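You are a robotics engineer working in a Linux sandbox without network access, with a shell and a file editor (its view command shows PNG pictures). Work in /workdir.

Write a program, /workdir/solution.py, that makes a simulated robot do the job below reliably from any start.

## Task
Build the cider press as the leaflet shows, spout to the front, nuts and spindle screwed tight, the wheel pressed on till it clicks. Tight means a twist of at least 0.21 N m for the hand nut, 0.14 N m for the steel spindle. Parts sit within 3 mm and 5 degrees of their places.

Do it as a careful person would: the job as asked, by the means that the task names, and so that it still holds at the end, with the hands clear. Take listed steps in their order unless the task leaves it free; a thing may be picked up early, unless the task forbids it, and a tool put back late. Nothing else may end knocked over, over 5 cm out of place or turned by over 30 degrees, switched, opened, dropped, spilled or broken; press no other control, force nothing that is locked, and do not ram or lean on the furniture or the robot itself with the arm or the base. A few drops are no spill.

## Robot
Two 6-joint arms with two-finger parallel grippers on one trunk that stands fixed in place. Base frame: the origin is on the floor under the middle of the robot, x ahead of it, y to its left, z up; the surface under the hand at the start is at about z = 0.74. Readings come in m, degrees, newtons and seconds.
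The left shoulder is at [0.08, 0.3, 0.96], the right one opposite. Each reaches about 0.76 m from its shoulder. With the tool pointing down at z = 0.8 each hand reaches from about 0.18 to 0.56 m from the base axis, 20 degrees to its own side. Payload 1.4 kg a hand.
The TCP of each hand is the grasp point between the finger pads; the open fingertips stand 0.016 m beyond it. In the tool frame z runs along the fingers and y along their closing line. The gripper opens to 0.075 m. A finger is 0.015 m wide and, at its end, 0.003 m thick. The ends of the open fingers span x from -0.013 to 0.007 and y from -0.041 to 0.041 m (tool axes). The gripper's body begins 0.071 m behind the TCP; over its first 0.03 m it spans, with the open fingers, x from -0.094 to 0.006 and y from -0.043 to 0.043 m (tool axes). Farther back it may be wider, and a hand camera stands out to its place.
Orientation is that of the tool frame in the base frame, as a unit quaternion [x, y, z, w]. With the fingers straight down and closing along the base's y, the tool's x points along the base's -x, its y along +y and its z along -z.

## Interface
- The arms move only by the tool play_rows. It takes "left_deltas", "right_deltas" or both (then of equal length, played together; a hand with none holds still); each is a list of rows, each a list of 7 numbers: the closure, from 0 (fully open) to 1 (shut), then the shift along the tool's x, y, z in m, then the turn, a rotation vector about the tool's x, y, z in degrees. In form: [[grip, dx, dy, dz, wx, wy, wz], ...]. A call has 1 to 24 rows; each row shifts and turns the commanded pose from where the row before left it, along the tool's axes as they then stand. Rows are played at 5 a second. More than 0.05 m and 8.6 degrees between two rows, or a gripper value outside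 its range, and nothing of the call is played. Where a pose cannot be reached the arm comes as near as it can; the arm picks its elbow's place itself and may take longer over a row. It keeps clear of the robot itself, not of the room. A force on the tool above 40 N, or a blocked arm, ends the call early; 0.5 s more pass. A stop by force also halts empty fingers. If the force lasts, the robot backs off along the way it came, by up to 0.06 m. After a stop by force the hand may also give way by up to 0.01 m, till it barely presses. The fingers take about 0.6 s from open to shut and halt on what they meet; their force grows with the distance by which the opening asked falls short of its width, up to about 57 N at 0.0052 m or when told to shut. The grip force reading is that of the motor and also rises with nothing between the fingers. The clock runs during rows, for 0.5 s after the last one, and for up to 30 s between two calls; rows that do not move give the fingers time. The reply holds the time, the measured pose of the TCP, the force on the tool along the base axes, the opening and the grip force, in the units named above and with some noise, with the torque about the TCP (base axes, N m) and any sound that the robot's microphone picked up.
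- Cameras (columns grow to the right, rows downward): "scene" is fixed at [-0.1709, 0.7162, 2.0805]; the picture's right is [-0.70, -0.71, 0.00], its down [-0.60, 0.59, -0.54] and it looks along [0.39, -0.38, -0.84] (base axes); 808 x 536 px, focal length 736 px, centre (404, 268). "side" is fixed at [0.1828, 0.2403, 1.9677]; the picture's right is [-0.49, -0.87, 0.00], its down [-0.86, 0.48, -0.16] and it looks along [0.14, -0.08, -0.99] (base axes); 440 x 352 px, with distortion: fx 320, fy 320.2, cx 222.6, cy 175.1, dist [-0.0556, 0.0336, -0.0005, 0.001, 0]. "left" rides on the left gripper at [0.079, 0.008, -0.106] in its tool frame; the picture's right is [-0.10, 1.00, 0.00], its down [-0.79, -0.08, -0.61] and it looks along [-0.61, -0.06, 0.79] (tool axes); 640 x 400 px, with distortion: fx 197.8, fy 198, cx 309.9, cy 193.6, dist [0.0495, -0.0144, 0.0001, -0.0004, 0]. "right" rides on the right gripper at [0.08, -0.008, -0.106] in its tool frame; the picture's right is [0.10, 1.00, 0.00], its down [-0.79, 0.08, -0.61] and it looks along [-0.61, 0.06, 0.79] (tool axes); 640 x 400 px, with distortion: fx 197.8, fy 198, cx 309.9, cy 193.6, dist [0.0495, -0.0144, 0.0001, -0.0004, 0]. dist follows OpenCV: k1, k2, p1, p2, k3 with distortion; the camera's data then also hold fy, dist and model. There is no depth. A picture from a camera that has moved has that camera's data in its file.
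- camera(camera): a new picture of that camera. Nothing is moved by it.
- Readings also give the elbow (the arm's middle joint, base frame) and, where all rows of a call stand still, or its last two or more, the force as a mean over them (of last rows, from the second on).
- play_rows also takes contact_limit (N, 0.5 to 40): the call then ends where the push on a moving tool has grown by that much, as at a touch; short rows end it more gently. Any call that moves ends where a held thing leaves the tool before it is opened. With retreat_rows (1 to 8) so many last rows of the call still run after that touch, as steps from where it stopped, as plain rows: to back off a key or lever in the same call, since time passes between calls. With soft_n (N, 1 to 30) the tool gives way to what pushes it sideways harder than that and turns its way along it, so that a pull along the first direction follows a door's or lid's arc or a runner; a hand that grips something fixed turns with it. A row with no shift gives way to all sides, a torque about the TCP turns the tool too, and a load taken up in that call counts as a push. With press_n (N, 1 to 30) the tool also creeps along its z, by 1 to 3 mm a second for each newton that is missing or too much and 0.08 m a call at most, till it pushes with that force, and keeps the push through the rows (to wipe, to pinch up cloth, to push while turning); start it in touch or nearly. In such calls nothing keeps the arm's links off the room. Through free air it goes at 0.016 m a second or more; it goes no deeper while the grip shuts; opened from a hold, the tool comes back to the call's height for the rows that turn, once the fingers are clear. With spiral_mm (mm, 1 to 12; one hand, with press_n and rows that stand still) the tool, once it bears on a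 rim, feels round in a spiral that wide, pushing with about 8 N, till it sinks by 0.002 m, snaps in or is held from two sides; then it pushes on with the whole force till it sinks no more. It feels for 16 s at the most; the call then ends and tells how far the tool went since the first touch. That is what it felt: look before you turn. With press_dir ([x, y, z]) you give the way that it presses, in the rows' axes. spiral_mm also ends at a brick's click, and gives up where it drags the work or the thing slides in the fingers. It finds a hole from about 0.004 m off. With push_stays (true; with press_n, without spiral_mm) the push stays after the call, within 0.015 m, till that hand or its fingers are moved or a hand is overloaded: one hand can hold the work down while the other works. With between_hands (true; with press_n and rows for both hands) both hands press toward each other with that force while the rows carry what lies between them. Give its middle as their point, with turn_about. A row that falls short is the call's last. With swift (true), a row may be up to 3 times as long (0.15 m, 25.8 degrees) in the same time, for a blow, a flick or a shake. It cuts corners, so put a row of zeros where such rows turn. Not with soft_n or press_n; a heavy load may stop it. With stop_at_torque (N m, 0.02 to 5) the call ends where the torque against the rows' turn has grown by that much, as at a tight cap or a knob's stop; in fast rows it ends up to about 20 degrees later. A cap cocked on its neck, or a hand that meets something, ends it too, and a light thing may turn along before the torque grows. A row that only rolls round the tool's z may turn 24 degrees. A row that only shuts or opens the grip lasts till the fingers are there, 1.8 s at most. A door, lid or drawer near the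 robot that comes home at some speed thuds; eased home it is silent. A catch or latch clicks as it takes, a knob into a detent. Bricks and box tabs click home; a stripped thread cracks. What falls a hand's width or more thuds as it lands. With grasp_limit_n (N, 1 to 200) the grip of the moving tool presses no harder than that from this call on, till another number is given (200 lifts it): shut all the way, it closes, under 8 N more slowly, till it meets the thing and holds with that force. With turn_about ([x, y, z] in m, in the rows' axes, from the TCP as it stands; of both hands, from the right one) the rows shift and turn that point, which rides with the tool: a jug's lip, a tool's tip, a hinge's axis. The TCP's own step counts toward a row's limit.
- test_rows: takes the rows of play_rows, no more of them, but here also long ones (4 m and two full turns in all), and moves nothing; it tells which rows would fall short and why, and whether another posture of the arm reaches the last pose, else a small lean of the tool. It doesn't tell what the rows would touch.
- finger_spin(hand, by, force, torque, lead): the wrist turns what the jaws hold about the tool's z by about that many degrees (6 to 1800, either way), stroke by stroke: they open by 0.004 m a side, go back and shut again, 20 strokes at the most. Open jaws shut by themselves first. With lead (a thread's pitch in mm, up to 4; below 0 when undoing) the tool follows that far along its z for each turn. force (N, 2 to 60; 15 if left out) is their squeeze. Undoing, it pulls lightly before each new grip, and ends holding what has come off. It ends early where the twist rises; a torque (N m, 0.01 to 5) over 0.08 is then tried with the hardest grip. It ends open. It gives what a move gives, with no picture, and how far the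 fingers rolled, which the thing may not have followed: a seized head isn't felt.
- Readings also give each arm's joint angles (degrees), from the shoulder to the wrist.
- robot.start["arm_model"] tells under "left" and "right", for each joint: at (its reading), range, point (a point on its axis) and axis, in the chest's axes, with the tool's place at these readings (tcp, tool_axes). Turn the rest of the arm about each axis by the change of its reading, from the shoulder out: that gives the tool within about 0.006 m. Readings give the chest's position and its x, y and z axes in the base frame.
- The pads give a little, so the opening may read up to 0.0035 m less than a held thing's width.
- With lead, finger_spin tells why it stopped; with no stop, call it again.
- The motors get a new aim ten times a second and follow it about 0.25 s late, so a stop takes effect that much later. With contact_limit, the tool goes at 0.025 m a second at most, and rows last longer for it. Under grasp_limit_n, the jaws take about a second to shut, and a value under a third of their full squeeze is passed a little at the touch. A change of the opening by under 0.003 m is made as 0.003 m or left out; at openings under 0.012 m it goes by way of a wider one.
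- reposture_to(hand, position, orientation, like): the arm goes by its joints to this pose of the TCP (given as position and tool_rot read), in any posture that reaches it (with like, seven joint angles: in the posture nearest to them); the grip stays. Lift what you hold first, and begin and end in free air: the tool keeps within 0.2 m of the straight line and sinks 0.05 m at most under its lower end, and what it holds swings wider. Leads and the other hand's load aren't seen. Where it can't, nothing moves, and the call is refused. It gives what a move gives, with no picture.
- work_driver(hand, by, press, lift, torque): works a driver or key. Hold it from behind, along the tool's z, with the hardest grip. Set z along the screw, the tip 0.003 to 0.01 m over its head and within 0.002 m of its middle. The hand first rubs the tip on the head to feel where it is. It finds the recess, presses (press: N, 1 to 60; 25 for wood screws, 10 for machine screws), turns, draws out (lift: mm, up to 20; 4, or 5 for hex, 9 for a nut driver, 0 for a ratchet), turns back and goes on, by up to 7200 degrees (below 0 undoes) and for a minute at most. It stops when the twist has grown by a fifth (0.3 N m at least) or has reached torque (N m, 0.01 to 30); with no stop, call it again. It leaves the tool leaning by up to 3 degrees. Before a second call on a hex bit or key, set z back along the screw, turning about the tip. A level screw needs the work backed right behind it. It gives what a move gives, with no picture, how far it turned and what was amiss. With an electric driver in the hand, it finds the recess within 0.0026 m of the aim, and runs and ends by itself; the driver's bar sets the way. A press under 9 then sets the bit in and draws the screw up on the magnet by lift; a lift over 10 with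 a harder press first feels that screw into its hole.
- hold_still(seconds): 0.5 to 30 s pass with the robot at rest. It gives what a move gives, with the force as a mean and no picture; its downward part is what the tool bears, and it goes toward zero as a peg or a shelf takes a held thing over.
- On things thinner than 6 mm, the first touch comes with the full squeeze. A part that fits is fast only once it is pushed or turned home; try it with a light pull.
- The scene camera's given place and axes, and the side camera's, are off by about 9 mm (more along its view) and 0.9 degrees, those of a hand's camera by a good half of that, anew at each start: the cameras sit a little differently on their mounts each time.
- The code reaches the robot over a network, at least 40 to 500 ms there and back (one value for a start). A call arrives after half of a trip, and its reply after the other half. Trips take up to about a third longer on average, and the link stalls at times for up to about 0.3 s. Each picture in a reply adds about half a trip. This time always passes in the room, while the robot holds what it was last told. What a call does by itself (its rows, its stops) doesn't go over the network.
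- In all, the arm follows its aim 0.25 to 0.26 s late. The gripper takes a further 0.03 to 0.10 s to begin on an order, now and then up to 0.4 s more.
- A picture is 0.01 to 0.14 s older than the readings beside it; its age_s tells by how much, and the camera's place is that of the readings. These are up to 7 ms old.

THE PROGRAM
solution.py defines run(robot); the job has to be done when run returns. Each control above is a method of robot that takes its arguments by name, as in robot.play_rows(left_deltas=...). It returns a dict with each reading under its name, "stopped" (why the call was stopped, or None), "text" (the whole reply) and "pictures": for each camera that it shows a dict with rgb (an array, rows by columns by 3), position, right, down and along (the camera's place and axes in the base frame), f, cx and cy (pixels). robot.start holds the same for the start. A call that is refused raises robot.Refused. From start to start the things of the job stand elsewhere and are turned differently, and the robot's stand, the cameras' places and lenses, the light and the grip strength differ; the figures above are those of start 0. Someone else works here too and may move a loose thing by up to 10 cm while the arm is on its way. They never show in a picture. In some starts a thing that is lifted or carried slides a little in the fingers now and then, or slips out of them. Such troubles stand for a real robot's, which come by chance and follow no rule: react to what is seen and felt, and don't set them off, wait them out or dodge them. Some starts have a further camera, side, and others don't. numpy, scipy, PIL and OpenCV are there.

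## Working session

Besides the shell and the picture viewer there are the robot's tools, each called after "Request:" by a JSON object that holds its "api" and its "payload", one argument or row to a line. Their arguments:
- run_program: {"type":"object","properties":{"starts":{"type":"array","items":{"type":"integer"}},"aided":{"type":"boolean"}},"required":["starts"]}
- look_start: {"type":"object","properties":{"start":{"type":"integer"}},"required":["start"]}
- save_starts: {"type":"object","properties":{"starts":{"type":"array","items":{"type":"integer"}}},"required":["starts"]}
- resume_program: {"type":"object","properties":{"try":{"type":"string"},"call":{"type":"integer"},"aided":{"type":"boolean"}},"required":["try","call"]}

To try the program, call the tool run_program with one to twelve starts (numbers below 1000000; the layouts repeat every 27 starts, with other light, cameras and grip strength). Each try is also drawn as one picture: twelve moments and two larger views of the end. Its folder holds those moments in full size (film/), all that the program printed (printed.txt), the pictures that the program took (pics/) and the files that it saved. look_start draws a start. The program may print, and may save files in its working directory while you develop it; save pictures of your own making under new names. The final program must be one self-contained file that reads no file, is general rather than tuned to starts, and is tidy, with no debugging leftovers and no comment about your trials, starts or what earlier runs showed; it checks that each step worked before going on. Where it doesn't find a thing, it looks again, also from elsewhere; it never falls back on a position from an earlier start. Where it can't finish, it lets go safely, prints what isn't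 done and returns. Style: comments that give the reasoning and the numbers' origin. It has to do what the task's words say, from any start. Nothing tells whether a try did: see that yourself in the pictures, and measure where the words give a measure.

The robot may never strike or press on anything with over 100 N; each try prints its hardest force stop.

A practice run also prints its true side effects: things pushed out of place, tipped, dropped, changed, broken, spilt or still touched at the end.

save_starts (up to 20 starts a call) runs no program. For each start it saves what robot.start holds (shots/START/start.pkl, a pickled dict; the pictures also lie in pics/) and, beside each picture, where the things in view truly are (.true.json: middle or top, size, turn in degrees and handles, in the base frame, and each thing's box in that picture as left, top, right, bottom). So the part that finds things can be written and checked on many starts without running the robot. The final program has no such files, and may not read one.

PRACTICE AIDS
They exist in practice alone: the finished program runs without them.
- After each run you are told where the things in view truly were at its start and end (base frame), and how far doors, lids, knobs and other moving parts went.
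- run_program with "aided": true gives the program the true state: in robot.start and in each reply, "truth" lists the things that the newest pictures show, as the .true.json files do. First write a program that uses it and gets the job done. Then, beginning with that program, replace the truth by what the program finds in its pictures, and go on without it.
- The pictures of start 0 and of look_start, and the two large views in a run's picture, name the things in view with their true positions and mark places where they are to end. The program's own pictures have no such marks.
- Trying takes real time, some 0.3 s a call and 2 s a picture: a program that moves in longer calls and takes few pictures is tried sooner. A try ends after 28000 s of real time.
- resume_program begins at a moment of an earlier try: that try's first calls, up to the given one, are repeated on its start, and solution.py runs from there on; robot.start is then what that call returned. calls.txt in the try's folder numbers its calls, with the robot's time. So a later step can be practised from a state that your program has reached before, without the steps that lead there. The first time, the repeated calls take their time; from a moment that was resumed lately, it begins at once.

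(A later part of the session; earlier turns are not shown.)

Request:
{"api": "run_program", "payload": {
  "starts": [116,118,122,110,115,117,121,123,119,124,133,112],
  "aided": true
}}

```text
start 116: the simulator could not run this start; take another

start 118: the program ran to its end; ended at 944 s after 469 calls; force stops 0; side effects: none; picture: runs/036_start118/film.png
truly, at the start (base frame, m): juice pan middle [0.536, 0.317, 0.752], turned -179.0 degrees; slotted ring middle [0.741, 0.289, 0.75], turned -98.0 degrees; oak stave middle [0.446, -0.243, 0.798], turned -87.0 degrees; oak stave middle [0.448, -0.297, 0.798], turned -87.0 degrees; oak stave middle [0.451, -0.351, 0.798], turned -87.0 degrees; oak stave middle [0.453, -0.405, 0.798], turned -87.0 degrees; oak stave middle [0.496, -0.241, 0.798], turned -87.0 degrees; oak stave middle [0.498, -0.295, 0.798], turned -87.0 degrees; oak stave middle [0.501, -0.349, 0.798], turned -87.0 degrees; oak stave middle [0.503, -0.403, 0.798], turned -87.0 degrees; top hoop middle [0.706, -0.29, 0.749], turned 170.0 degrees; wooden ram middle [0.714, -0.463, 0.798], turned -140.0 degrees; cross beam middle [0.471, -0.055, 0.751], turned 78.0 degrees; hand nut middle [0.483, 0.479, 0.749], turned -115.0 degrees; hand nut middle [0.465, 0.132, 0.749], turned 132.0 degrees; steel spindle middle [0.484, -0.571, 0.751], turned 22.0 degrees
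truly, at the end (base frame, m): juice pan middle [0.628, 0.002, 0.774], turned -90.0 degrees; slotted ring middle [0.644, 0.002, 0.776], turned -135.0 degrees; oak stave middle [0.644, 0.062, 0.82], turned 0.0 degrees; oak stave middle [0.602, 0.044, 0.82], turned 45.0 degrees; oak stave middle [0.687, -0.04, 0.82], turned 46.0 degrees; oak stave middle [0.453, -0.405, 0.798], turned -87.0 degrees; oak stave middle [0.645, -0.058, 0.82], turned 0.0 degrees; oak stave middle [0.498, -0.295, 0.798], turned -87.0 degrees; oak stave middle [0.501, -0.349, 0.798], turned -87.0 degrees; oak stave middle [0.503, -0.403, 0.798], turned -87.0 degrees; top hoop middle [0.706, -0.29, 0.749], turned 170.0 degrees; wooden ram middle [0.714, -0.463, 0.798], turned -140.0 degrees; cross beam middle [0.471, -0.055, 0.751], turned 78.0 degrees; hand nut middle [0.483, 0.479, 0.749], turned -115.0 degrees; hand nut middle [0.465, 0.132, 0.749], turned 132.0 degrees; steel spindle middle [0.484, -0.571, 0.751], turned 22.0 degrees
stave: the stave is not where it was. | RESULT done 6 failures [(6, 'stave', 11)] time 1821 wait 878 robot 944 calls 469 rss 408

start 122: the program did not end by itself; ended at 111 s after 72 calls; force stops 0; side effects: none; picture: runs/036_start122/film.png
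truly, at the start (base frame, m): juice pan middle [0.54, 0.372, 0.752], turned -180.0 degrees; slotted ring middle [0.743, 0.349, 0.75], turned 12.0 degrees; oak stave middle [0.47, -0.184, 0.798], turned -90.0 degrees; oak stave middle [0.47, -0.238, 0.798], turned -90.0 degrees; oak stave middle [0.47, -0.292, 0.798], turned -90.0 degrees; oak stave middle [0.47, -0.346, 0.798], turned -90.0 degrees; oak stave middle [0.52, -0.184, 0.798], turned -90.0 degrees; oak stave middle [0.52, -0.238, 0.798], turned -90.0 degrees; oak stave middle [0.52, -0.292, 0.798], turned -90.0 degrees; oak stave middle [0.52, -0.346, 0.798], turned -90.0 degrees; top hoop middle [0.652, -0.23, 0.749], turned 88.0 degrees; wooden ram middle [0.69, -0.424, 0.798], turned -15.0 degrees; cross beam middle [0.473, 0.007, 0.751], turned 71.0 degrees; hand nut middle [0.472, 0.511, 0.749], turned -80.0 degrees; hand nut middle [0.502, 0.208, 0.749], turned -117.0 degrees; steel spindle middle [0.416, -0.359, 0.751], turned -51.0 degrees
truly, at the end (base frame, m): juice pan middle [0.54, 0.372, 0.752], turned -180.0 degrees; slotted ring middle [0.743, 0.349, 0.75], turned 12.0 degrees; oak stave middle [0.47, -0.184, 0.798], turned -90.0 degrees; oak stave middle [0.47, -0.238, 0.798], turned -90.0 degrees; oak stave middle [0.47, -0.292, 0.798], turned -90.0 degrees; oak stave middle [0.47, -0.346, 0.798], turned -90.0 degrees; oak stave middle [0.52, -0.184, 0.798], turned -90.0 degrees; oak stave middle [0.52, -0.238, 0.798], turned -90.0 degrees; oak stave middle [0.52, -0.292, 0.798], turned -90.0 degrees; oak stave middle [0.52, -0.346, 0.798], turned -90.0 degrees; top hoop middle [0.652, -0.23, 0.749], turned 88.0 degrees; wooden ram middle [0.69, -0.424, 0.798], turned -15.0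 degrees; cross beam middle [0.473, 0.007, 0.751], turned 71.0 degrees; hand nut middle [0.472, 0.511, 0.749], turned -80.0 degrees; hand nut middle [0.502, 0.208, 0.749], turned -117.0 degrees; steel spindle middle [0.416, -0.359, 0.751], turned -51.0 degrees

start 110: the simulator could not run this start; take another

start 115: the simulator could not run this start; take another

start 117: the simulator could not run this start; take another

start 121: the simulator could not run this start; take another

start 123: the simulator could not run this start; take another

start 119: the simulator could not run this start; take another

start 124: the simulator could not run this start; take another

start 133: the program ran to its end; ended at 1076 s after 557 calls; force stops 0; side effects: none; picture: runs/036_start133/film.png
truly, at the start (base frame, m): juice pan middle [0.49, 0.522, 0.752], turned -180.0 degrees; slotted ring middle [0.717, 0.46, 0.75], turned 156.0 degrees; oak stave middle [0.44, -0.031, 0.798], turned -97.0 degrees; oak stave middle [0.433, -0.084, 0.798], turned -97.0 degrees; oak stave middle [0.427, -0.138, 0.798], turned -97.0 degrees; oak stave middle [0.42, -0.192, 0.798], turned -97.0 degrees; oak stave middle [0.489, -0.037, 0.798], turned -97.0 degrees; oak stave middle [0.483, -0.09, 0.798], turned -97.0 degrees; oak stave middle [0.476, -0.144, 0.798], turned -97.0 degrees; oak stave middle [0.47, -0.198, 0.798], turned -97.0 degrees; top hoop middle [0.684, -0.099, 0.749], turned 36.0 degrees; wooden ram middle [0.671, -0.286, 0.798], turned 116.0 degrees; cross beam middle [0.398, 0.18, 0.751], turned -94.0 degrees; hand nut middle [0.425, 0.658, 0.749], turned -82.0 degrees; hand nut middle [0.404, 0.364,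 0.749], turned -89.0 degrees; steel spindle middle [0.433, -0.342, 0.753], turned 75.0 degrees
truly, at the end (base frame, m): juice pan middle [0.576, 0.2, 0.774], turned -90.0 degrees; slotted ring middle [0.592, 0.199, 0.776], turned 135.0 degrees; oak stave middle [0.635, 0.242, 0.82], turned -45.0 degrees; oak stave middle [0.446, -0.091, 0.798], turned -92.0 degrees; oak stave middle [0.652, 0.2, 0.82], turned -90.0 degrees; oak stave middle [0.634, 0.157, 0.82], turned -135.0 degrees; oak stave middle [0.492, 0.314, 0.767], turned 156.0 degrees; oak stave middle [0.64, 0.342, 0.767], turned 6.0 degrees; oak stave middle [0.532, 0.199, 0.82], turned -90.0 degrees; oak stave middle [0.592, 0.139, 0.82], turned -180.0 degrees; top hoop middle [0.684, -0.099, 0.749], turned 36.0 degrees; wooden ram middle [0.671, -0.286, 0.798], turned 116.0 degrees; cross beam middle [0.398, 0.18, 0.751], turned -94.0 degrees; hand nut middle [0.425, 0.658, 0.749], turned -82.0 degrees; hand nut middle [0.404, 0.364, 0.749], turned -89.0 degrees; steel spindle middle [0.433, -0.342, 0.753], turned 75.0 degrees
stave: the stave is not where it was. | stave: the fingers closed to 0 mm on the stave. | stave: the stave is out of reach. | RESULT done 8 failures [(8, 'stave', 11)] time 2122 wait 1184 robot 1076 calls 557 rss 379

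start 112: the program ran to its end; ended at 476 s after 250 calls; force stops 0; side effects: none; picture: runs/036_start112/film.png
truly, at the start (base frame, m): juice pan middle [0.49, 0.372, 0.752], turned -180.0 degrees; slotted ring middle [0.707, 0.417, 0.75], turned -95.0 degrees; oak stave middle [0.418, -0.197, 0.798], turned -86.0 degrees; oak stave middle [0.422, -0.25, 0.798], turned -86.0 degrees; oak stave middle [0.425, -0.304, 0.798], turned -86.0 degrees; oak stave middle [0.429, -0.358, 0.798], turned -86.0 degrees; oak stave middle [0.468, -0.193, 0.798], turned -86.0 degrees; oak stave middle [0.472, -0.247, 0.798], turned -86.0 degrees; oak stave middle [0.475, -0.301, 0.798], turned -86.0 degrees; oak stave middle [0.479, -0.355, 0.798], turned -86.0 degrees; top hoop middle [0.622, -0.238, 0.749], turned 136.0 degrees; wooden ram middle [0.624, -0.448, 0.798], turned -40.0 degrees; cross beam middle [0.433, 0.04, 0.751], turned -89.0 degrees; hand nut middle [0.4, 0.489, 0.749], turned -70.0 degrees; hand nut middle [0.407, 0.219, 0.749], turned -91.0 degrees; steel spindle middle [0.508, -0.485, 0.751], turned -105.0 degrees
truly, at the end (base frame, m): juice pan middle [0.578, 0.051, 0.774], turned -90.0 degrees; slotted ring middle [0.595, 0.05, 0.776], turned -135.0 degrees; oak stave middle [0.638, 0.009, 0.82], turned -135.0 degrees; oak stave middle [0.422, -0.25, 0.798], turned -86.0 degrees; oak stave middle [0.425, -0.304, 0.798], turned -86.0 degrees; oak stave middle [0.429, -0.358, 0.798], turned -86.0 degrees; oak stave middle [0.468, -0.193, 0.798], turned -86.0 degrees; oak stave middle [0.472, -0.247, 0.798], turned -86.0 degrees; oak stave middle [0.475, -0.301, 0.798], turned -86.0 degrees; oak stave middle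 [0.479, -0.355, 0.798], turned -86.0 degrees; top hoop middle [0.622, -0.238, 0.749], turned 136.0 degrees; wooden ram middle [0.624, -0.448, 0.798], turned -40.0 degrees; cross beam middle [0.433, 0.04, 0.751], turned -89.0 degrees; hand nut middle [0.4, 0.489, 0.749], turned -70.0 degrees; hand nut middle [0.407, 0.219, 0.749], turned -91.0 degrees; steel spindle middle [0.508, -0.485, 0.751], turned -105.0 degrees
stave: the stave is out of reach. | RESULT done 3 failures [(3, 'stave', 11)] time 1340 wait 423 robot 476 calls 250 rss 383
```

```bash
cd /workdir; ls runs | grep 036; for s in runs/036*; do echo $s $(wc -l < $s/log.txt) $(tail -1 $s/calls.txt); done; dmesg 2>/dev/null | tail -5; free -m
```

```text
036_start110
036_start112
036_start115
036_start116
036_start117
036_start118
036_start119
036_start121
036_start122
036_start123
036_start124
036_start133
runs/036_start110 82
runs/036_start112 249 250 476.2 s play_rows
runs/036_start115 49
runs/036_start116 50
runs/036_start117 49
runs/036_start118 346 469 943.6 s play_rows
runs/036_start119 73
runs/036_start121 66
runs/036_start122 51 72 111.2 s camera
runs/036_start123 49
runs/036_start124 70
runs/036_start133 382 556 1076.3 s play_rows
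               total        used        free      shared  buff/cache   available
Mem:            3984         287        3787          13          68        3697
Swap:              0           0           0tail: cannot open 'runs/036_start110/calls.txt' for reading: No such file or directory
tail: cannot open 'runs/036_start115/calls.txt' for reading: No such file or directory
tail: cannot open 'runs/036_start116/calls.txt' for reading: No such file or directory
tail: cannot open 'runs/036_start117/calls.txt' for reading: No such file or directory
tail: cannot open 'runs/036_start119/calls.txt' for reading: No such file or directory
tail: cannot open 'runs/036_start121/calls.txt' for reading: No such file or directory
tail: cannot open 'runs/036_start123/calls.txt' for reading: No such file or directory
tail: cannot open 'runs/036_start124/calls.txt' for reading: No such file or directory
```

```bash
cd /workdir/runs; grep -v '^  #' 036_start112/log.txt | cut -c1-150 | tail -48 | head -40
```

```text
-- fit 3 stave call 230 t 422.9
    direct stave inf 230  F [-1.3  0.2 -1. ] w46.8   
    by_hand inf 230  F [-1.3  0.2 -1. ] w46.8   
    by_table inf 230  F [-1.3  0.2 -1. ] w46.8   
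While fitting the stave: the stave is out of reach.
== snap t0230 call 230 t 422.9
-- fit 3 stave call 235 t 435.3
    direct stave inf 235  F [-0.8  0.  -0.4] w46.8   
    by_hand inf 235  F [-0.8  0.  -0.4] w46.8   
    by_table inf 235  F [-0.8  0.  -0.4] w46.8   
While fitting the stave: the stave is out of reach.
== snap t0235 call 235 t 435.3
-- fit 3 stave call 240 t 448.3
    direct stave inf 240  F [ 0.1 -0.9 -0.4] w46.8   
    by_hand inf 240  F [ 0.1 -0.9 -0.4] w46.8   
    by_table inf 240  F [ 0.1 -0.9 -0.4] w46.8   
While fitting the stave: the stave is out of reach.
== snap t0240 call 240 t 448.3
-- fit 3 stave call 245 t 462.6
    direct stave inf 245  F [-0.3  0.6  0.6] w46.8   
    by_hand inf 245  F [-0.3  0.6  0.6] w46.8   
    by_table inf 245  F [-0.3  0.6  0.6] w46.8   
While fitting the stave: the stave is out of reach.
== snap t0245 call 245 t 462.6
-- fit 3 stave call 248 t 468.9
    direct stave inf 248  F [ 0.1  0.3 -0.4] w46.8   
    by_hand inf 248  F [ 0.1  0.3 -0.4] w46.8   
    by_table inf 248  F [ 0.1  0.3 -0.4] w46.8   
While fitting the stave: the stave is out of reach.
Traceback (most recent call last):
  File "/workdir/dev/full.py", line 29, in go_on
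    b.build();print('BUILT')
    ~~~~~~~^^
  File "/workdir/dev/sol.py", line 2410, in build
    self.fit(seat)
    ~~~~~~~~^^^^^^
  File "/workdir/dev/full.py", line 11, in fit
    _fit(b,seat)
    ~~~~^^^^^^^^
  File "/workdir/dev/sol.py", line 2368, in fit
```

```bash
cd /workdir/runs; sed -n '/^-- fit 1 /,/snap t0/p' 036_start112/log.txt | grep -v '^  #' | cut -c1-150 | head -50; echo; sed -n '/^-- fit 5 /,$p' 036_start118/log.txt | cut -c1-150 | head -60
```

```text
-- fit 1 ring call 117 t 190.2
    direct ring 1.2 117  F [-0.9  1.6 -0.3] w18.6   
    take ring left grip 0 tilt 42 at [0.7  0.44 0.75] ([707, 417, 750], -95.0)
    hover 148 [1.9 -0.1 11.6 | 0.1 -0.3 -0.0] F [ 1.5 -0.5 -1. ] w19.2 m94/253  
    down 149 [0.4 1.3 5.2 | 0.3 0.2 0.2] F [ 1.  -0.8 -2. ] w19.2 m94/253  
    down 150 [-0.0 1.3 1.6 | 0.1 0.1 0.0] F [ 0.  -0.4 -0.8] w19.2 m94/253  
    look 151 [-0.6 0.4 2.1 | -0.1 -0.6 0.3] F [ 0.  -0.4 -0.8] w19.2 m84/172  
    look 154 [1.3 -0.5 2.0 | 0.0 -0.4 0.2] F [-0.4  1.2 -1.1] w19.2 m79/202  
    left 157 [0.6 -0.6 -0.6 | 0.2 0.3 -0.1] F [-0.1  0.3  0. ] w30.3 m64/150  
    7:4.0 157  F [-0.1  0.3  0. ] w30.3   
    0:6.1 157  F [-0.1  0.3  0. ] w30.3   
    2:1.4 157  F [-0.1  0.3  0. ] w30.3   
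    1:5.3 157  F [-0.1  0.3  0. ] w30.3   
    3:1.8 157  F [-0.1  0.3  0. ] w30.3   
    6:2.2 157  F [-0.1  0.3  0. ] w30.3   
    4:3.7 157  F [-0.1  0.3  0. ] w30.3   
    5:3.4 157  F [-0.1  0.3  0. ] w30.3   
++ done 1 ring fails 0 at [-0.2 0.2 25.4 | 0.3 0.5 -0.1] truth ([595, 50, 776], -135.0)
== snap s01 call 157 t 262.7
-- fit 2 stave call 157 t 262.7
    direct stave 4.0 157  F [-0.1  0.3  0. ] w30.3   
    take stave left grip 3 tilt 72 at [ 0.43 -0.19  0.8 ] ([418, -197, 798], -86.0)
    hover 193 [-0.1 -1.7 20.0 | -2.1 1.1 0.3] F [-0.7 -0.4 -0.8] w39.0 m96/197  
    down 194 [-1.2 -1.3 15.1 | -2.1 1.5 0.4] F [ 0.4  0.  -1.1] w39.0 m96/197  
    down 195 [-0.3 1.1 14.2 | -1.3 1.1 -0.3] F [-1.3  0.1  0.1] w39.0 m96/197  
    down 196 [0.6 -0.1 10.4 | -0.3 0.0 -0.1] F [-2.  -0.2  0.2] w39.0 m96/197  
    look 197 [-0.3 0.4 10.9 | -0.6 -0.2 -0.3] F [-2.  -0.2  0.2] w39.0 m98/156  
    left 200 [-0.1 -0.0 2.0 | -0.6 -1.0 -0.0] F [ 0.1  0.5 -1.3] w46.8 m97/150  
++ done 2 stave fails 0 at [43.8 -42.1 30.0 | -0.5 -0.2 45.4] truth ([638, 9, 820], -135.0)
== snap s02 call 200 t 349.8
-- fit 3 stave call 200 t 349.8
    direct stave inf 200  F [ 0.1  0.5 -1.3] w46.8   
    by_hand inf 200  F [ 0.1  0.5 -1.3] w46.8   
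    by_table inf 200  F [ 0.1  0.5 -1.3] w46.8   
While fitting the stave: the stave is out of reach.
== snap t0200 call 200 t 349.8

-- fit 5 stave call 301 t 572.9
    direct stave 3.8 301  F [ 1.6 -0.8 -1. ] w23.9   
    take stave left grip 1 tilt 72 at [ 0.51 -0.24  0.8 ] ([496, -241, 798], -87.0)
  #304 l cam 0.4mm 0.11° (0.1s) 
  #308 l cam 0.8mm 0.07° (0.1s) 
  #316 l cam 2.3mm 0.31° (0.1s) 
  #326 l cam 1.0mm 0.37° (0.2s) bas92/237 sta*100/104
  #331 l cam 0.2mm 0.06° (0.1s) bas91/233 sta*99/103
  #334 l cam 0.4mm 0.17° (0.1s) bas91/238 sta*99/106 rin31/51
  #338 l cam 0.4mm 0.12° (0.1s) bas91/237 sta*99/108
  #340 l cam 0.4mm 0.07° (0.1s) bas92/233 sta*99/105
  #342 l cam 0.8mm 0.10° (0.1s) bas91/196 sta*99/104
    hover 343 [0.5 -0.3 20.7 | -0.4 1.7 0.5] F [-0.8  0.2 -1.4] w9.0 m99/104  
    down 344 [0.1 0.1 17.8 | -0.3 1.8 0.4] F [-0.7  0.1 -0.1] w9.0 m99/104  
    down 345 [1.2 -0.8 15.0 | -0.1 1.9 -0.0] F [0.3 0.3 0.8] w9.0 m99/104  
    down 346 [0.4 -0.7 11.2 | 0.0 -0.0 -0.1] F [ 0.9 -0.1  0.2] w9.0 m99/104  
  #347 l cam 1.1mm 0.06° (0.2s) bas95/243 sta*98/82 rin36/75
    look 347 [1.2 0.1 11.3 | 0.1 -0.4 -0.0] F [ 0.9 -0.1  0.2] w9.0 m98/82  
  #350 l cam 0.9mm 0.19° (0.1s) bas93/232
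    left 350 [1.1 0.1 0.8 | 0.0 -1.3 -0.0] F [ 1.  -0.7 -0.8] w23.9 m98/88  
++ done 5 stave fails 0 at [0.1 -57.8 29.5 | 0.1 -0.6 -0.1] truth ([645, -58, 820], 0.0)
== snap s05 call 350 t 661.0
-- fit 6 stave call 350 t 661.0
    direct stave 14.6 350  F [ 1.  -0.7 -0.8] w23.9   
    by_hand inf 350  F [ 1.  -0.7 -0.8] w23.9   
    take stave right grip 5 tilt 69 at [ 0.52 -0.41  0.8 ] ([503, -403, 798], -87.0)
  #356 r cam 1.0mm 0.11° (0.2s) bas94/170
While fitting the stave: the stave is not where it was.
== snap t0356 call 356 t 677.3
  #364 r cam 1.7mm 0.19° (0.1s) bas100/46
-- fit 6 stave call 364 t 695.3
    direct stave 14.2 364  F [-0.2 -0.4 -0.9] w23.9   
    by_hand inf 364  F [-0.2 -0.4 -0.9] w23.9   
    take stave right grip 5 tilt 69 at [ 0.52 -0.41  0.8 ] ([503, -403, 798], -87.0)
  #367 r cam 1.5mm 0.20° (0.2s) bas89/178
While fitting the stave: the stave is not where it was.
== snap t0367 call 367 t 703.0
  #375 r cam 1.5mm 0.17° (0.1s) bas100/27
-- fit 6 stave call 375 t 722.0
    direct stave 13.4 375  F [-0.1 -0.1 -0.5] w23.9   
    by_hand inf 375  F [-0.1 -0.1 -0.5] w23.9   
    take stave right grip 5 tilt 69 at [ 0.52 -0.41  0.8 ] ([503, -403, 798], -87.0)
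  #378 r cam 1.2mm 0.22° (0.2s) bas92/169
While fitting the stave: the stave is not where it was.
== snap t0378 call 378 t 729.4
  #386 r cam 1.1mm 0.22° (0.1s) bas100/36
-- fit 6 stave call 386 t 747.5
    direct stave 15.2 386  F [ 0.  -0.2 -0. ] w23.9   
    by_hand inf 386  F [ 0.  -0.2 -0. ] w23.9   
    take stave right grip 5 tilt 69 at [ 0.52 -0.41  0.8 ] ([503, -403, 798], -87.0)
  #389 r cam 1.0mm 0.17° (0.2s) bas90/174
While fitting the stave: the stave is not where it was.
== snap t0389 call 389 t 755.7
  #397 r cam 1.2mm 0.24° (0.1s) bas100/18
-- fit 6 stave call 397 t 773.4
    direct stave 16.5 397  F [ 0.  -0.  -0.1] w23.9   
    by_hand inf 397  F [ 0.  -0.  -0.1] w23.9   
    take stave right grip 5 tilt 69 at [ 0.52 -0.41  0.8 ] ([503, -403, 798], -87.0)
  #400 r cam 1.1mm 0.06° (0.2s) bas93/180
While fitting the stave: the stave is not where it was.
```

```bash
cd /workdir/runs; sed -n '/^-- fit 2 /,$p' 036_start133/log.txt | grep -v '^    down' | cut -c1-130 | sed -n '1,150p' | grep -v '^  #.*bas[0-9/]*$'
```

```text
-- fit 2 stave call 166 t 304.4
    direct stave 1.5 166  F [-0.6 -0.6 -0.6] w75.0   
    take stave left grip 0 tilt 57 at [ 0.48 -0.1   0.8 ] ([483, -90, 798], -97.0)
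  #169 l cam 2.4mm 0.44° (0.1s) sta42/144 sta21/76
  #173 l cam 2.0mm 0.28° (0.2s) 
  #175 l cam 1.1mm 0.08° (0.2s) 
  #182 l cam 3.2mm 0.55° (0.2s) bas95/278 sta*79/154 rin25/91
  #184 l cam 0.8mm 0.08° (0.2s) bas90/230 sta*80/163
  #186 l cam 0.7mm 0.11° (0.2s) bas92/241 sta*79/164
    hover 186 [-0.8 -0.2 20.2 | -0.2 1.8 0.3] F [ 0.7 -0.2 -1. ] w9.0 m79/164  
  #190 l cam 0.9mm 0.09° (0.2s) bas97/215 sta*88/154
    look 190 [1.4 0.1 12.6 | 0.1 1.4 0.7] F [-1.3  0.9 -0.6] w9.0 m88/154  
  #193 l cam 1.2mm 0.09° (0.2s) bas97/217 sta*90/153
    look 193 [1.2 1.0 11.0 | 0.4 2.3 1.2] F [ 0.6 -1.  -1.1] w9.0 m90/153  
    left 196 [0.5 3.5 0.0 | -0.5 0.1 -3.9] F [ 0.4 -0.1 -0.4] w24.2 m77/135  
++ done 2 stave fails 0 at [-0.1 63.0 29.7 | 0.7 0.4 176.8] truth ([621, 262, 836], -2.0)
== snap s02 call 196 t 371.2
-- fit 3 stave call 196 t 371.2
    direct stave 3.0 196  F [ 0.4 -0.1 -0.4] w24.2   
    take stave left grip 1 tilt 42 at [ 0.43 -0.04  0.8 ] ([440, -38, 798], -97.0)
  #199 l cam 1.4mm 0.19° (0.1s) rac35/151 sta4/49
  #201 l cam 0.3mm 0.08° (0.1s) rac34/163 sta3/59
  #203 l cam 0.7mm 0.10° (0.2s) rac29/177 sta2/72
  #209 l cam 1.2mm 0.42° (0.2s) bas100/94 sta25/8 sta27/29 sta28/153 sta*97/71 cup11/17
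  #212 l cam 1.2mm 0.16° (0.2s) bas100/88 sta29/67 sta*95/67 cup17/17
  #214 l cam 1.2mm 0.22° (0.2s) bas100/90 sta25/68 sta*100/67 cup15/19
  #218 l cam 0.4mm 0.05° (0.2s) bas100/91 sta24/165 sta*96/65 cup27/18
    hover 218 [3.0 -0.9 19.2 | -1.9 -2.2 0.1] F [ 0.8 -0.2 -0.4] w9.0 m96/65  
  #222 l cam 0.5mm 0.05° (0.2s) bas98/95 sta*93/60 cup11/17
    look 222 [1.2 -2.7 10.9 | -0.7 -0.6 -0.4] F [-1.3  0.2  0.1] w9.0 m93/60  
  #225 l cam 0.7mm 0.10° (0.2s) bas100/109 sta44/9 sta34/52 sta24/69
    left 225 [-1.5 0.7 -0.5 | 1.2 1.0 0.3] F [ 1.3  1.3 -0.4] w23.9 m87/54  
++ done 3 stave fails 0 at [41.0 43.7 29.4 | 1.2 -1.2 135.6] truth ([636, 243, 820], -44.0)
== snap s03 call 225 t 424.8
-- fit 4 stave call 225 t 424.8
    direct stave 3.4 225  F [ 1.3  1.3 -0.4] w23.9   
    take stave left grip 3 tilt 60 at [ 0.41 -0.2   0.8 ] ([419, -199, 798], -98.0)
  #228 l cam 1.9mm 0.28° (0.2s) bas91/86 sta2/37 sta11/34 sta32/173 sta0/37 hoo25/27
  #233 l cam 0.2mm 0.02° (0.2s) bas94/67 sta0/35 sta4/41 sta29/71 sta36/76 sta0/38
  #235 l cam 0.1mm 0.13° (0.2s) bas89/69 sta0/30 sta7/40 sta29/81 sta30/89 sta12/41
  #241 l cam 0.9mm 0.31° (0.2s) bas98/60 sta*100/128 sta9/22 sta38/105 rin38/63
  #243 l cam 0.8mm 0.06° (0.2s) bas100/62 sta*100/123 sta0/39 sta39/104
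    hover 243 [-0.4 -1.7 21.4 | -1.7 1.2 0.2] F [-2.9  0.  -1.3] w39.1 m100/123  
  #247 l cam 2.0mm 0.20° (0.2s) bas85/49 sta*98/123 sta2/45 sta39/105
    look 247 [1.2 -0.6 11.0 | -0.5 -0.1 0.0] F [-0.2  0.8 -0.1] w39.1 m98/123  
  #250 l cam 1.8mm 0.22° (0.2s) bas98/63 sta38/94 sta23/93 rin19/56
    left 250 [0.8 0.1 1.6 | -0.3 -0.3 -0.0] F [-1.2  0.  -0.1] w47.1 m98/117  
++ done 4 stave fails 0 at [42.0 -40.3 29.9 | 1.1 0.2 45.4] truth ([638, 159, 820], -135.0)
== snap s04 call 250 t 474.2
-- fit 5 stave call 250 t 474.2
    direct stave 5.1 250  F [-1.2  0.  -0.1] w47.1   
    take stave left grip 5 tilt 66 at [ 0.42 -0.15  0.8 ] ([426, -145, 798], -98.0)
  #253 l cam 1.8mm 0.19° (0.2s) bas94/71 sta30/43 sta0/37 sta15/45 sta11/179 sta0/48
  #255 l cam 1.3mm 0.34° (0.2s) bas90/55 sta28/49 sta3/26 sta28/73 sta0/49
  #257 l cam 0.7mm 0.11° (0.2s) bas88/97 sta30/50 sta28/85 sta1/53
  #265 l cam 1.1mm 0.30° (0.2s) bas90/240 sta*93/192 sta10/107 rin30/13
  #268 l cam 0.7mm 0.09° (0.2s) bas91/271 sta*97/186 sta5/137
  #272 l cam 0.7mm 0.14° (0.2s) bas92/263 sta*97/186 sta8/138
  #277 l cam 0.7mm 0.08° (0.2s) bas93/269 sta*98/185 sta8/137
    hover 277 [1.3 1.9 20.8 | 2.7 -0.5 -0.2] F [ 0.2  0.  -1.3] w38.7 m98/185  
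  #281 l cam 1.0mm 0.12° (0.2s) bas89/277 sta*100/158 sta6/147
    look 281 [3.8 -1.0 12.4 | -0.1 -0.7 -0.2] F [ 0.1  0.  -0.5] w38.7 m100/158  
  #285 l cam 1.0mm 0.14° (0.2s) bas90/307 sta*100/137 sta11/198
    look 285 [0.5 -0.0 1.2 | 0.2 -0.4 -0.4] F [ 0.6 -0.3 -0.2] w38.7 m100/137  
  #288 l cam 0.3mm 0.11° (0.2s) bas94/299 sta11/104
    left 288 [0.5 0.0 0.8 | -0.7 -0.4 -0.0] F [0.5 0.5 0.2] w45.9 m99/124  
++ done 5 stave fails 0 at [59.9 1.2 30.2 | 0.0 0.1 90.7] truth ([654, 201, 820], -90.0)
== snap s05 call 288 t 547.1
-- fit 6 stave call 288 t 547.1
    direct stave 3.1 288  F [0.5 0.5 0.2] w45.9   
    take stave left grip 3 tilt 54 at [ 0.47 -0.16  0.8 ] ([476, -152, 798], -98.0)
  #291 l cam 5.3mm 0.33° (0.2s) bas93/48 sta18/169 sta0/65 cup24/118
  #293 l cam 8.1mm 1.26° (0.2s) bas83/101 sta17/84 sta42/52 sta0/53 sta2/38
  #296 l cam 0.9mm 0.13° (0.2s) bas84/108 sta19/96 sta0/50
  #304 l cam 6.0mm 1.15° (0.2s) bas90/263 sta*93/166 sta5/53
  #308 l cam 1.8mm 0.24° (0.2s) bas91/268 sta*90/166 sta20/53
  #313 l cam 0.5mm 0.09° (0.2s) bas91/266 sta*91/67 sta20/54
  #315 l cam 0.2mm 0.06° (0.2s) bas90/266 sta*95/167 sta24/54
    hover 315 [2.9 1.5 21.1 | 2.1 -0.5 0.2] F [ 0.1  0.2 -0.6] w39.1 m95/167  
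  #319 l cam 0.5mm 0.09° (0.2s) bas90/131 sta*92/128 sta10/55
    look 319 [0.4 -0.1 7.7 | 0.1 0.2 0.1] F [ 0.  -0.7  0.2] w39.1 m92/128  
  #322 l cam 0.3mm 0.09° (0.2s) bas89/122 rac13/29 sta2/47 sta13/15
    left 322 [0.2 -0.2 -2.4 | -0.5 -0.1 0.1] F [-0.5 -0.1 -0.2] w47.1 m100/124  
++ done 6 stave fails 0 at [-61.1 -0.6 28.2 | 1.1 -1.1 -89.5] truth ([534, 199, 820], -90.0)
== snap s06 call 322 t 609.3
-- fit 7 stave call 322 t 609.3
    direct stave 2.6 322  F [-0.5 -0.1 -0.2] w47.1   
    take stave right grip 0 tilt 69 at [ 0.46 -0.21  0.8 ] ([468, -205, 798], -98.0)
  #328 r cam 2.4mm 0.65° (0.1s) bas83/81 rac43/128 sta0/48 sta16/18
  #333 r cam 1.2mm 0.22° (0.1s) bas86/81 rac32/134 sta0/48
  #335 r cam 0.4mm 0.12° (0.1s) bas90/182 rac25/108 sta0/51 rin44/18
  #342 r cam 1.2mm 0.35° (0.2s) bas97/233 sta*85/96
  #349 r cam 0.9mm 0.05° (0.2s) bas97/203 sta*84/102
  #356 r cam 0.6mm 0.06° (0.2s) bas97/203 sta*83/100
  #363 r cam 0.5mm 0.01° (0.2s) bas97/203 sta*82/100
  #370 r cam 0.7mm 0.10° (0.2s) bas83/237 sta*85/101
  #377 r cam 0.9mm 0.04° (0.2s) bas97/238 sta*86/100
    hover 383 [1.7 1.3 24.3 | 0.4 1.6 -0.1] F [-0.1 -0.8 -0.6] w9.0 m86/100  
  #387 r cam 1.7mm 0.14° (0.2s) bas97/247 sta*68/166
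    look 387 [4.1 7.9 25.8 | 1.7 -1.6 -0.2] F [-1.1 -0.1  0.4] w9.0 m68/166  
  #392 r cam 1.1mm 0.10° (0.2s) bas96/249 sta*83/171 rin45/40
    look 392 [2.9 8.9 25.9 | 1.6 -1.7 -0.2] F [-0.8  0.1 -0.7] w9.0 m83/171  
  #395 r cam 0.4mm 0.06° (0.2s) bas98/248 sta*85/170
  #402 r cam 1.4mm 0.08° (0.2s) bas97/201 sta*84/103
  #409 r cam 0.8mm 0.07° (0.2s) bas97/198 sta*84/105
  #416 r cam 1.3mm 0.04° (0.2s) bas95/199 sta*83/101
  #423 r cam 0.8mm 0.13° (0.2s) bas97/200 sta*83/102
  #430 r cam 1.6mm 0.17° (0.2s) bas96/197 sta*82/105
    hover 436 [-0.3 2.6 23.8 | 0.5 1.8 0.2] F [-0.5 -0.4 -0.3] w9.0 m82/105  
  #440 r cam 1.5mm 0.29° (0.2s) bas91/193 sta*90/84
    look 440 [6.9 0.8 10.0 | 0.4 -2.6 0.1] F [-1.5 -1.5 -0.4] w9.0 m90/84  
  #445 r cam 1.3mm 0.14° (0.2s) bas93/188 sta*92/79
    look 445 [6.4 0.8 10.0 | 0.2 -2.3 0.6] F [-0.4 -0.7 -0.1] w9.0 m92/79  
  #448 r cam 0.5mm 0.12° (0.2s) bas96/193 sta*89/105
  #453 r cam 0.4mm 0.12° (0.2s) bas98/192 sta*82/104
    hover 453 [1.9 0.8 19.7 | -0.0 -2.5 0.4] F [2.3 2.4 0.1] w9.0 m82/104  
  #457 r cam 0.9mm 0.13° (0.2s) bas93/185 sta*95/86
    look 457 [1.4 0.5 10.5 | 0.4 -0.9 0.0] F [ 0.2 -0.3 -1.1] w9.0 m95/86  
  #460 r cam 1.5mm 0.11° (0.2s) bas93/221 sta4/70
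    left 460 [0.4 0.2 0.5 | -0.6 -0.3 -0.3] F [ 1.   2.1 -0.2] w23.9 m98/90  
++ done 7 stave fails 0 at [-2.0 -60.6 29.5 | -0.1 0.0 -0.0] truth ([592, 139, 820], -180.0)
== snap s07 call 460 t 867.5
-- fit 8 stave call 460 t 867.5
    direct stave 1.2 460  F [-0.2  0.2  0.4] w47.1   
    take stave left grip 0 tilt 51 at [ 0.48 -0.05  0.8 ] ([433, -91, 798], -98.0)
  #470 l cam 0.4mm 0.16° (0.1s) sta40/115
While fitting the stave: the stave is not where it was.
== snap t0470 call 470 t 891.1
  #481 r cam 0.8mm 0.12° (0.2s) bas96/63 sta2/36 sta34/69 sta0/53
  #487 r cam 1.9mm 0.35° (0.2s) bas87/106 sta5/55
    find stave 0.64 [ 0.41 -0.2   0.75] tilt 89 True 487  F [-0.4  0.  -0.7] w24.2 m92/57  
    find stave 0.48 [ 0.41 -0.2   0.75] tilt 86 True 487  F [-0.4  0.  -0.7] w24.2 m92/57  
-- fit 8 stave call 487 t 932.5
    direct stave 4.3 487  F [-0.4  0.  -0.7] w24.2   
    take stave right grip 5 tilt 157 at [ 0.41 -0.2   0.75] ([433, -91, 798], -98.0)
  #492 r cam 1.5mm 0.40° (0.1s) 
  #494 r cam 0.4mm 0.11° (0.1s) spi32/28
  #502 r cam 1.2mm 0.31° (0.1s) 
While fitting the stave: the fingers closed to 0 mm on the stave.
== snap t0509 call 509 t 976.8
  #518 r cam 1.4mm 0.24° (0.1s) rac9/114 sta16/36
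  #521 r cam 1.4mm 0.32° (0.2s) bas100/50 rac24/209 sta29/27 sta38/71
  #524 r cam 1.7mm 0.23° (0.1s) bas85/83 rac28/177 sta31/99
  #528 r cam 2.1mm 0.21° (0.1s) bas100/53 rac23/213
    find stave 0.73 [ 0.48 -0.2   0.75] tilt 88 True 528  F [ 0.1 -0.  -0.5] w24.2 m78/106  
    find stave 0.71 [ 0.48 -0.2   0.75] tilt 90 True 528  F [ 0.1 -0.  -0.5] w24.2 m78/106  
-- fit 8 stave call 528 t 1015.3
    direct stave inf 528  F [ 0.1 -0.  -0.5] w24.2   
```

```bash
cd /workdir/dev; cat sh.py | head -30; python sh.py 036_start133 169 173 175 182 190 196 -s 1.6 -c 120 0 520 300 -n 3; grep -n "^  #1[5-9]" ../runs/036_start133/log.txt | cut -c1-140 | head -8;  sed -n '166,182p' ../runs/036_start133/calls.txt | tr '\n' ';'
```

```text
from devrun import *
VERBOSE[0]=0
import argparse
p=argparse.ArgumentParser();p.add_argument('run');p.add_argument('ns',type=int,nargs='+');p.add_argument('-s',type=float,default=1.5);p.add_argument('-c',type=int,nargs=4,default=(60,0,580,260));p.add_argument('-n',type=int,default=2);p.add_argument('--raw',action='store_true');p.add_argument('--nofit',action='store_true')
a=p.parse_args()
if a.raw:
    from montage import montage
    ims=[cv2.resize(cv2.imread(picfile(a.run,n))[a.c[1]:a.c[3],a.c[0]:a.c[2]],None,fx=a.s,fy=a.s,interpolation=cv2.INTER_CUBIC) for n in a.ns]
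    cv2.imwrite('/workdir/tmp/a.png',montage(ims,a.n,labels=a.ns))
else: show(a.run,a.ns,a.s,a.c,a.n,not a.nofit)
4:  #17 l cam 1.9mm 0.27° (0.0s) bas100/222
33:  #17 l cam 1.0mm 0.15° (0.2s) bas100/235
54:  #17 l cam 0.5mm 0.07° (0.2s) bas100/236
75:  #17 l cam 0.5mm 0.07° (0.1s) bas100/236
131:  #150 l cam 2.3mm 0.29° (0.3s) bas91/96 sta44/27 sta40/32 bea31/38 rin*92/188
132:  #152 l cam 0.2mm 0.11° (0.3s) bas90/92 sta26/26 bea41/29 rin*93/189
133:  #154 l cam 0.2mm 0.09° (0.2s) bas90/87 sta3/26 bea39/28 rin*89/183
137:  #157 l cam 0.7mm 0.11° (0.3s) bas82/117 sta30/26 sta37/32 bea37/29 rin*91/113
166 315.1 s reposture_to;167 318.6 s play_rows;168 319.0 s camera;169 321.7 s play_rows;170 323.5 s play_rows;171 325.2 s play_rows;172 325.6 s camera;173 328.1 s play_rows;174 328.4 s camera;175 330.5 s play_rows;176 332.2 s play_rows;177 334.7 s play_rows;178 335.9 s reposture_to;179 340.2 s play_rows;180 344.1 s play_rows;181 344.8 s camera;182 347.4 s play_rows;Traceback (most recent call last):
  File "/workdir/dev/sh.py", line 10, in <module>
    else: show(a.run,a.ns,a.s,a.c,a.n,not a.nofit)
          ~~~~^^^^^^^^^^^^^^^^^^^^^^^^^^^^^^^^^^^^
  File "/workdir/dev/devrun.py", line 75, in show
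    w,s=load(run,n)
        ~~~~^^^^^^^
  File "/workdir/dev/devrun.py", line 60, in load
    s.picture.rgb=cv2.imread(picfile(run,n))[...,::-1].astype(np.float32)
                             ~~~~~~~^^^^^^^
  File "/workdir/dev/devrun.py", line 54, in picfile
    return fs[cs.index(n)-len(cs)]
              ~~~~~~~~^^^
ValueError: 169 is not in list
```

View /workdir/tmp/a.png

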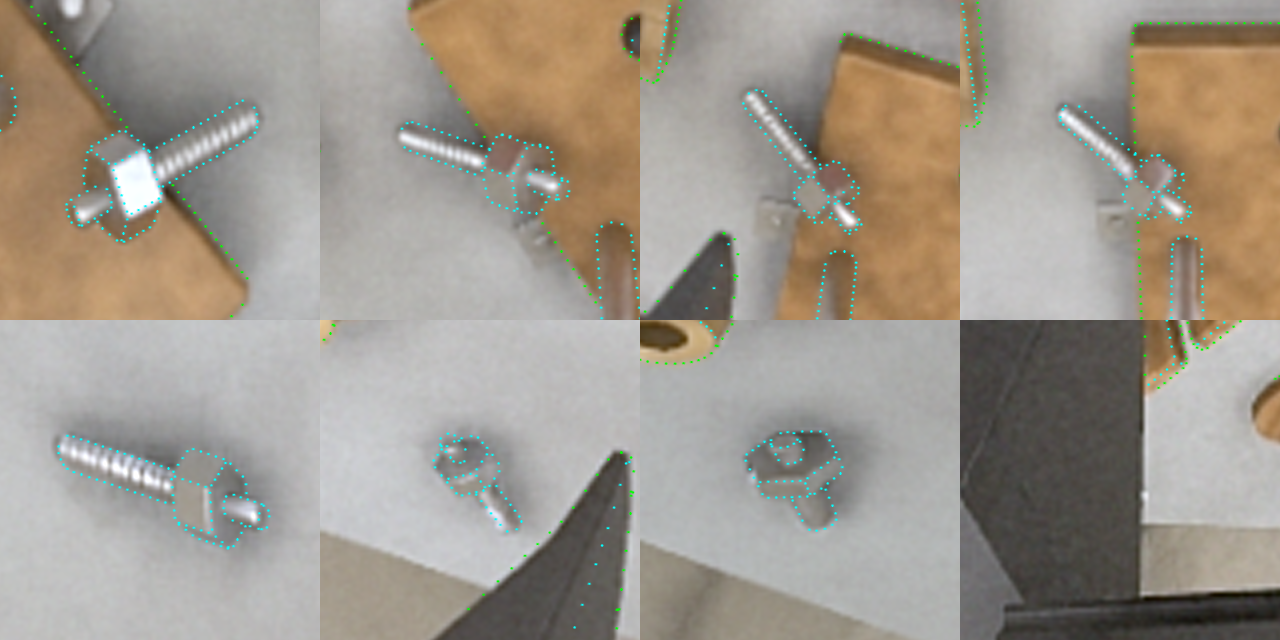

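```bash
cd /workdir/dev; python - <<'E'
s=open('devrun.py').read()
s=s.replace("""    return fs[cs.index(n)-len(cs)]""","""    st=[int(os.path.basename(f)[:4]) for f in sorted(glob.glob(f'{run}/st/*.pkl'))]
    if n not in cs or st[-1]!=cs[-1]: cs=st
    return fs[cs.index(n)-len(cs)]""")
open('devrun.py','w').write(s)
E
python sh.py 036_start133 169 173 175 182 190 196 -s 1.4 -c 120 0 520 300 -n 3
```

```text
(no output)
```

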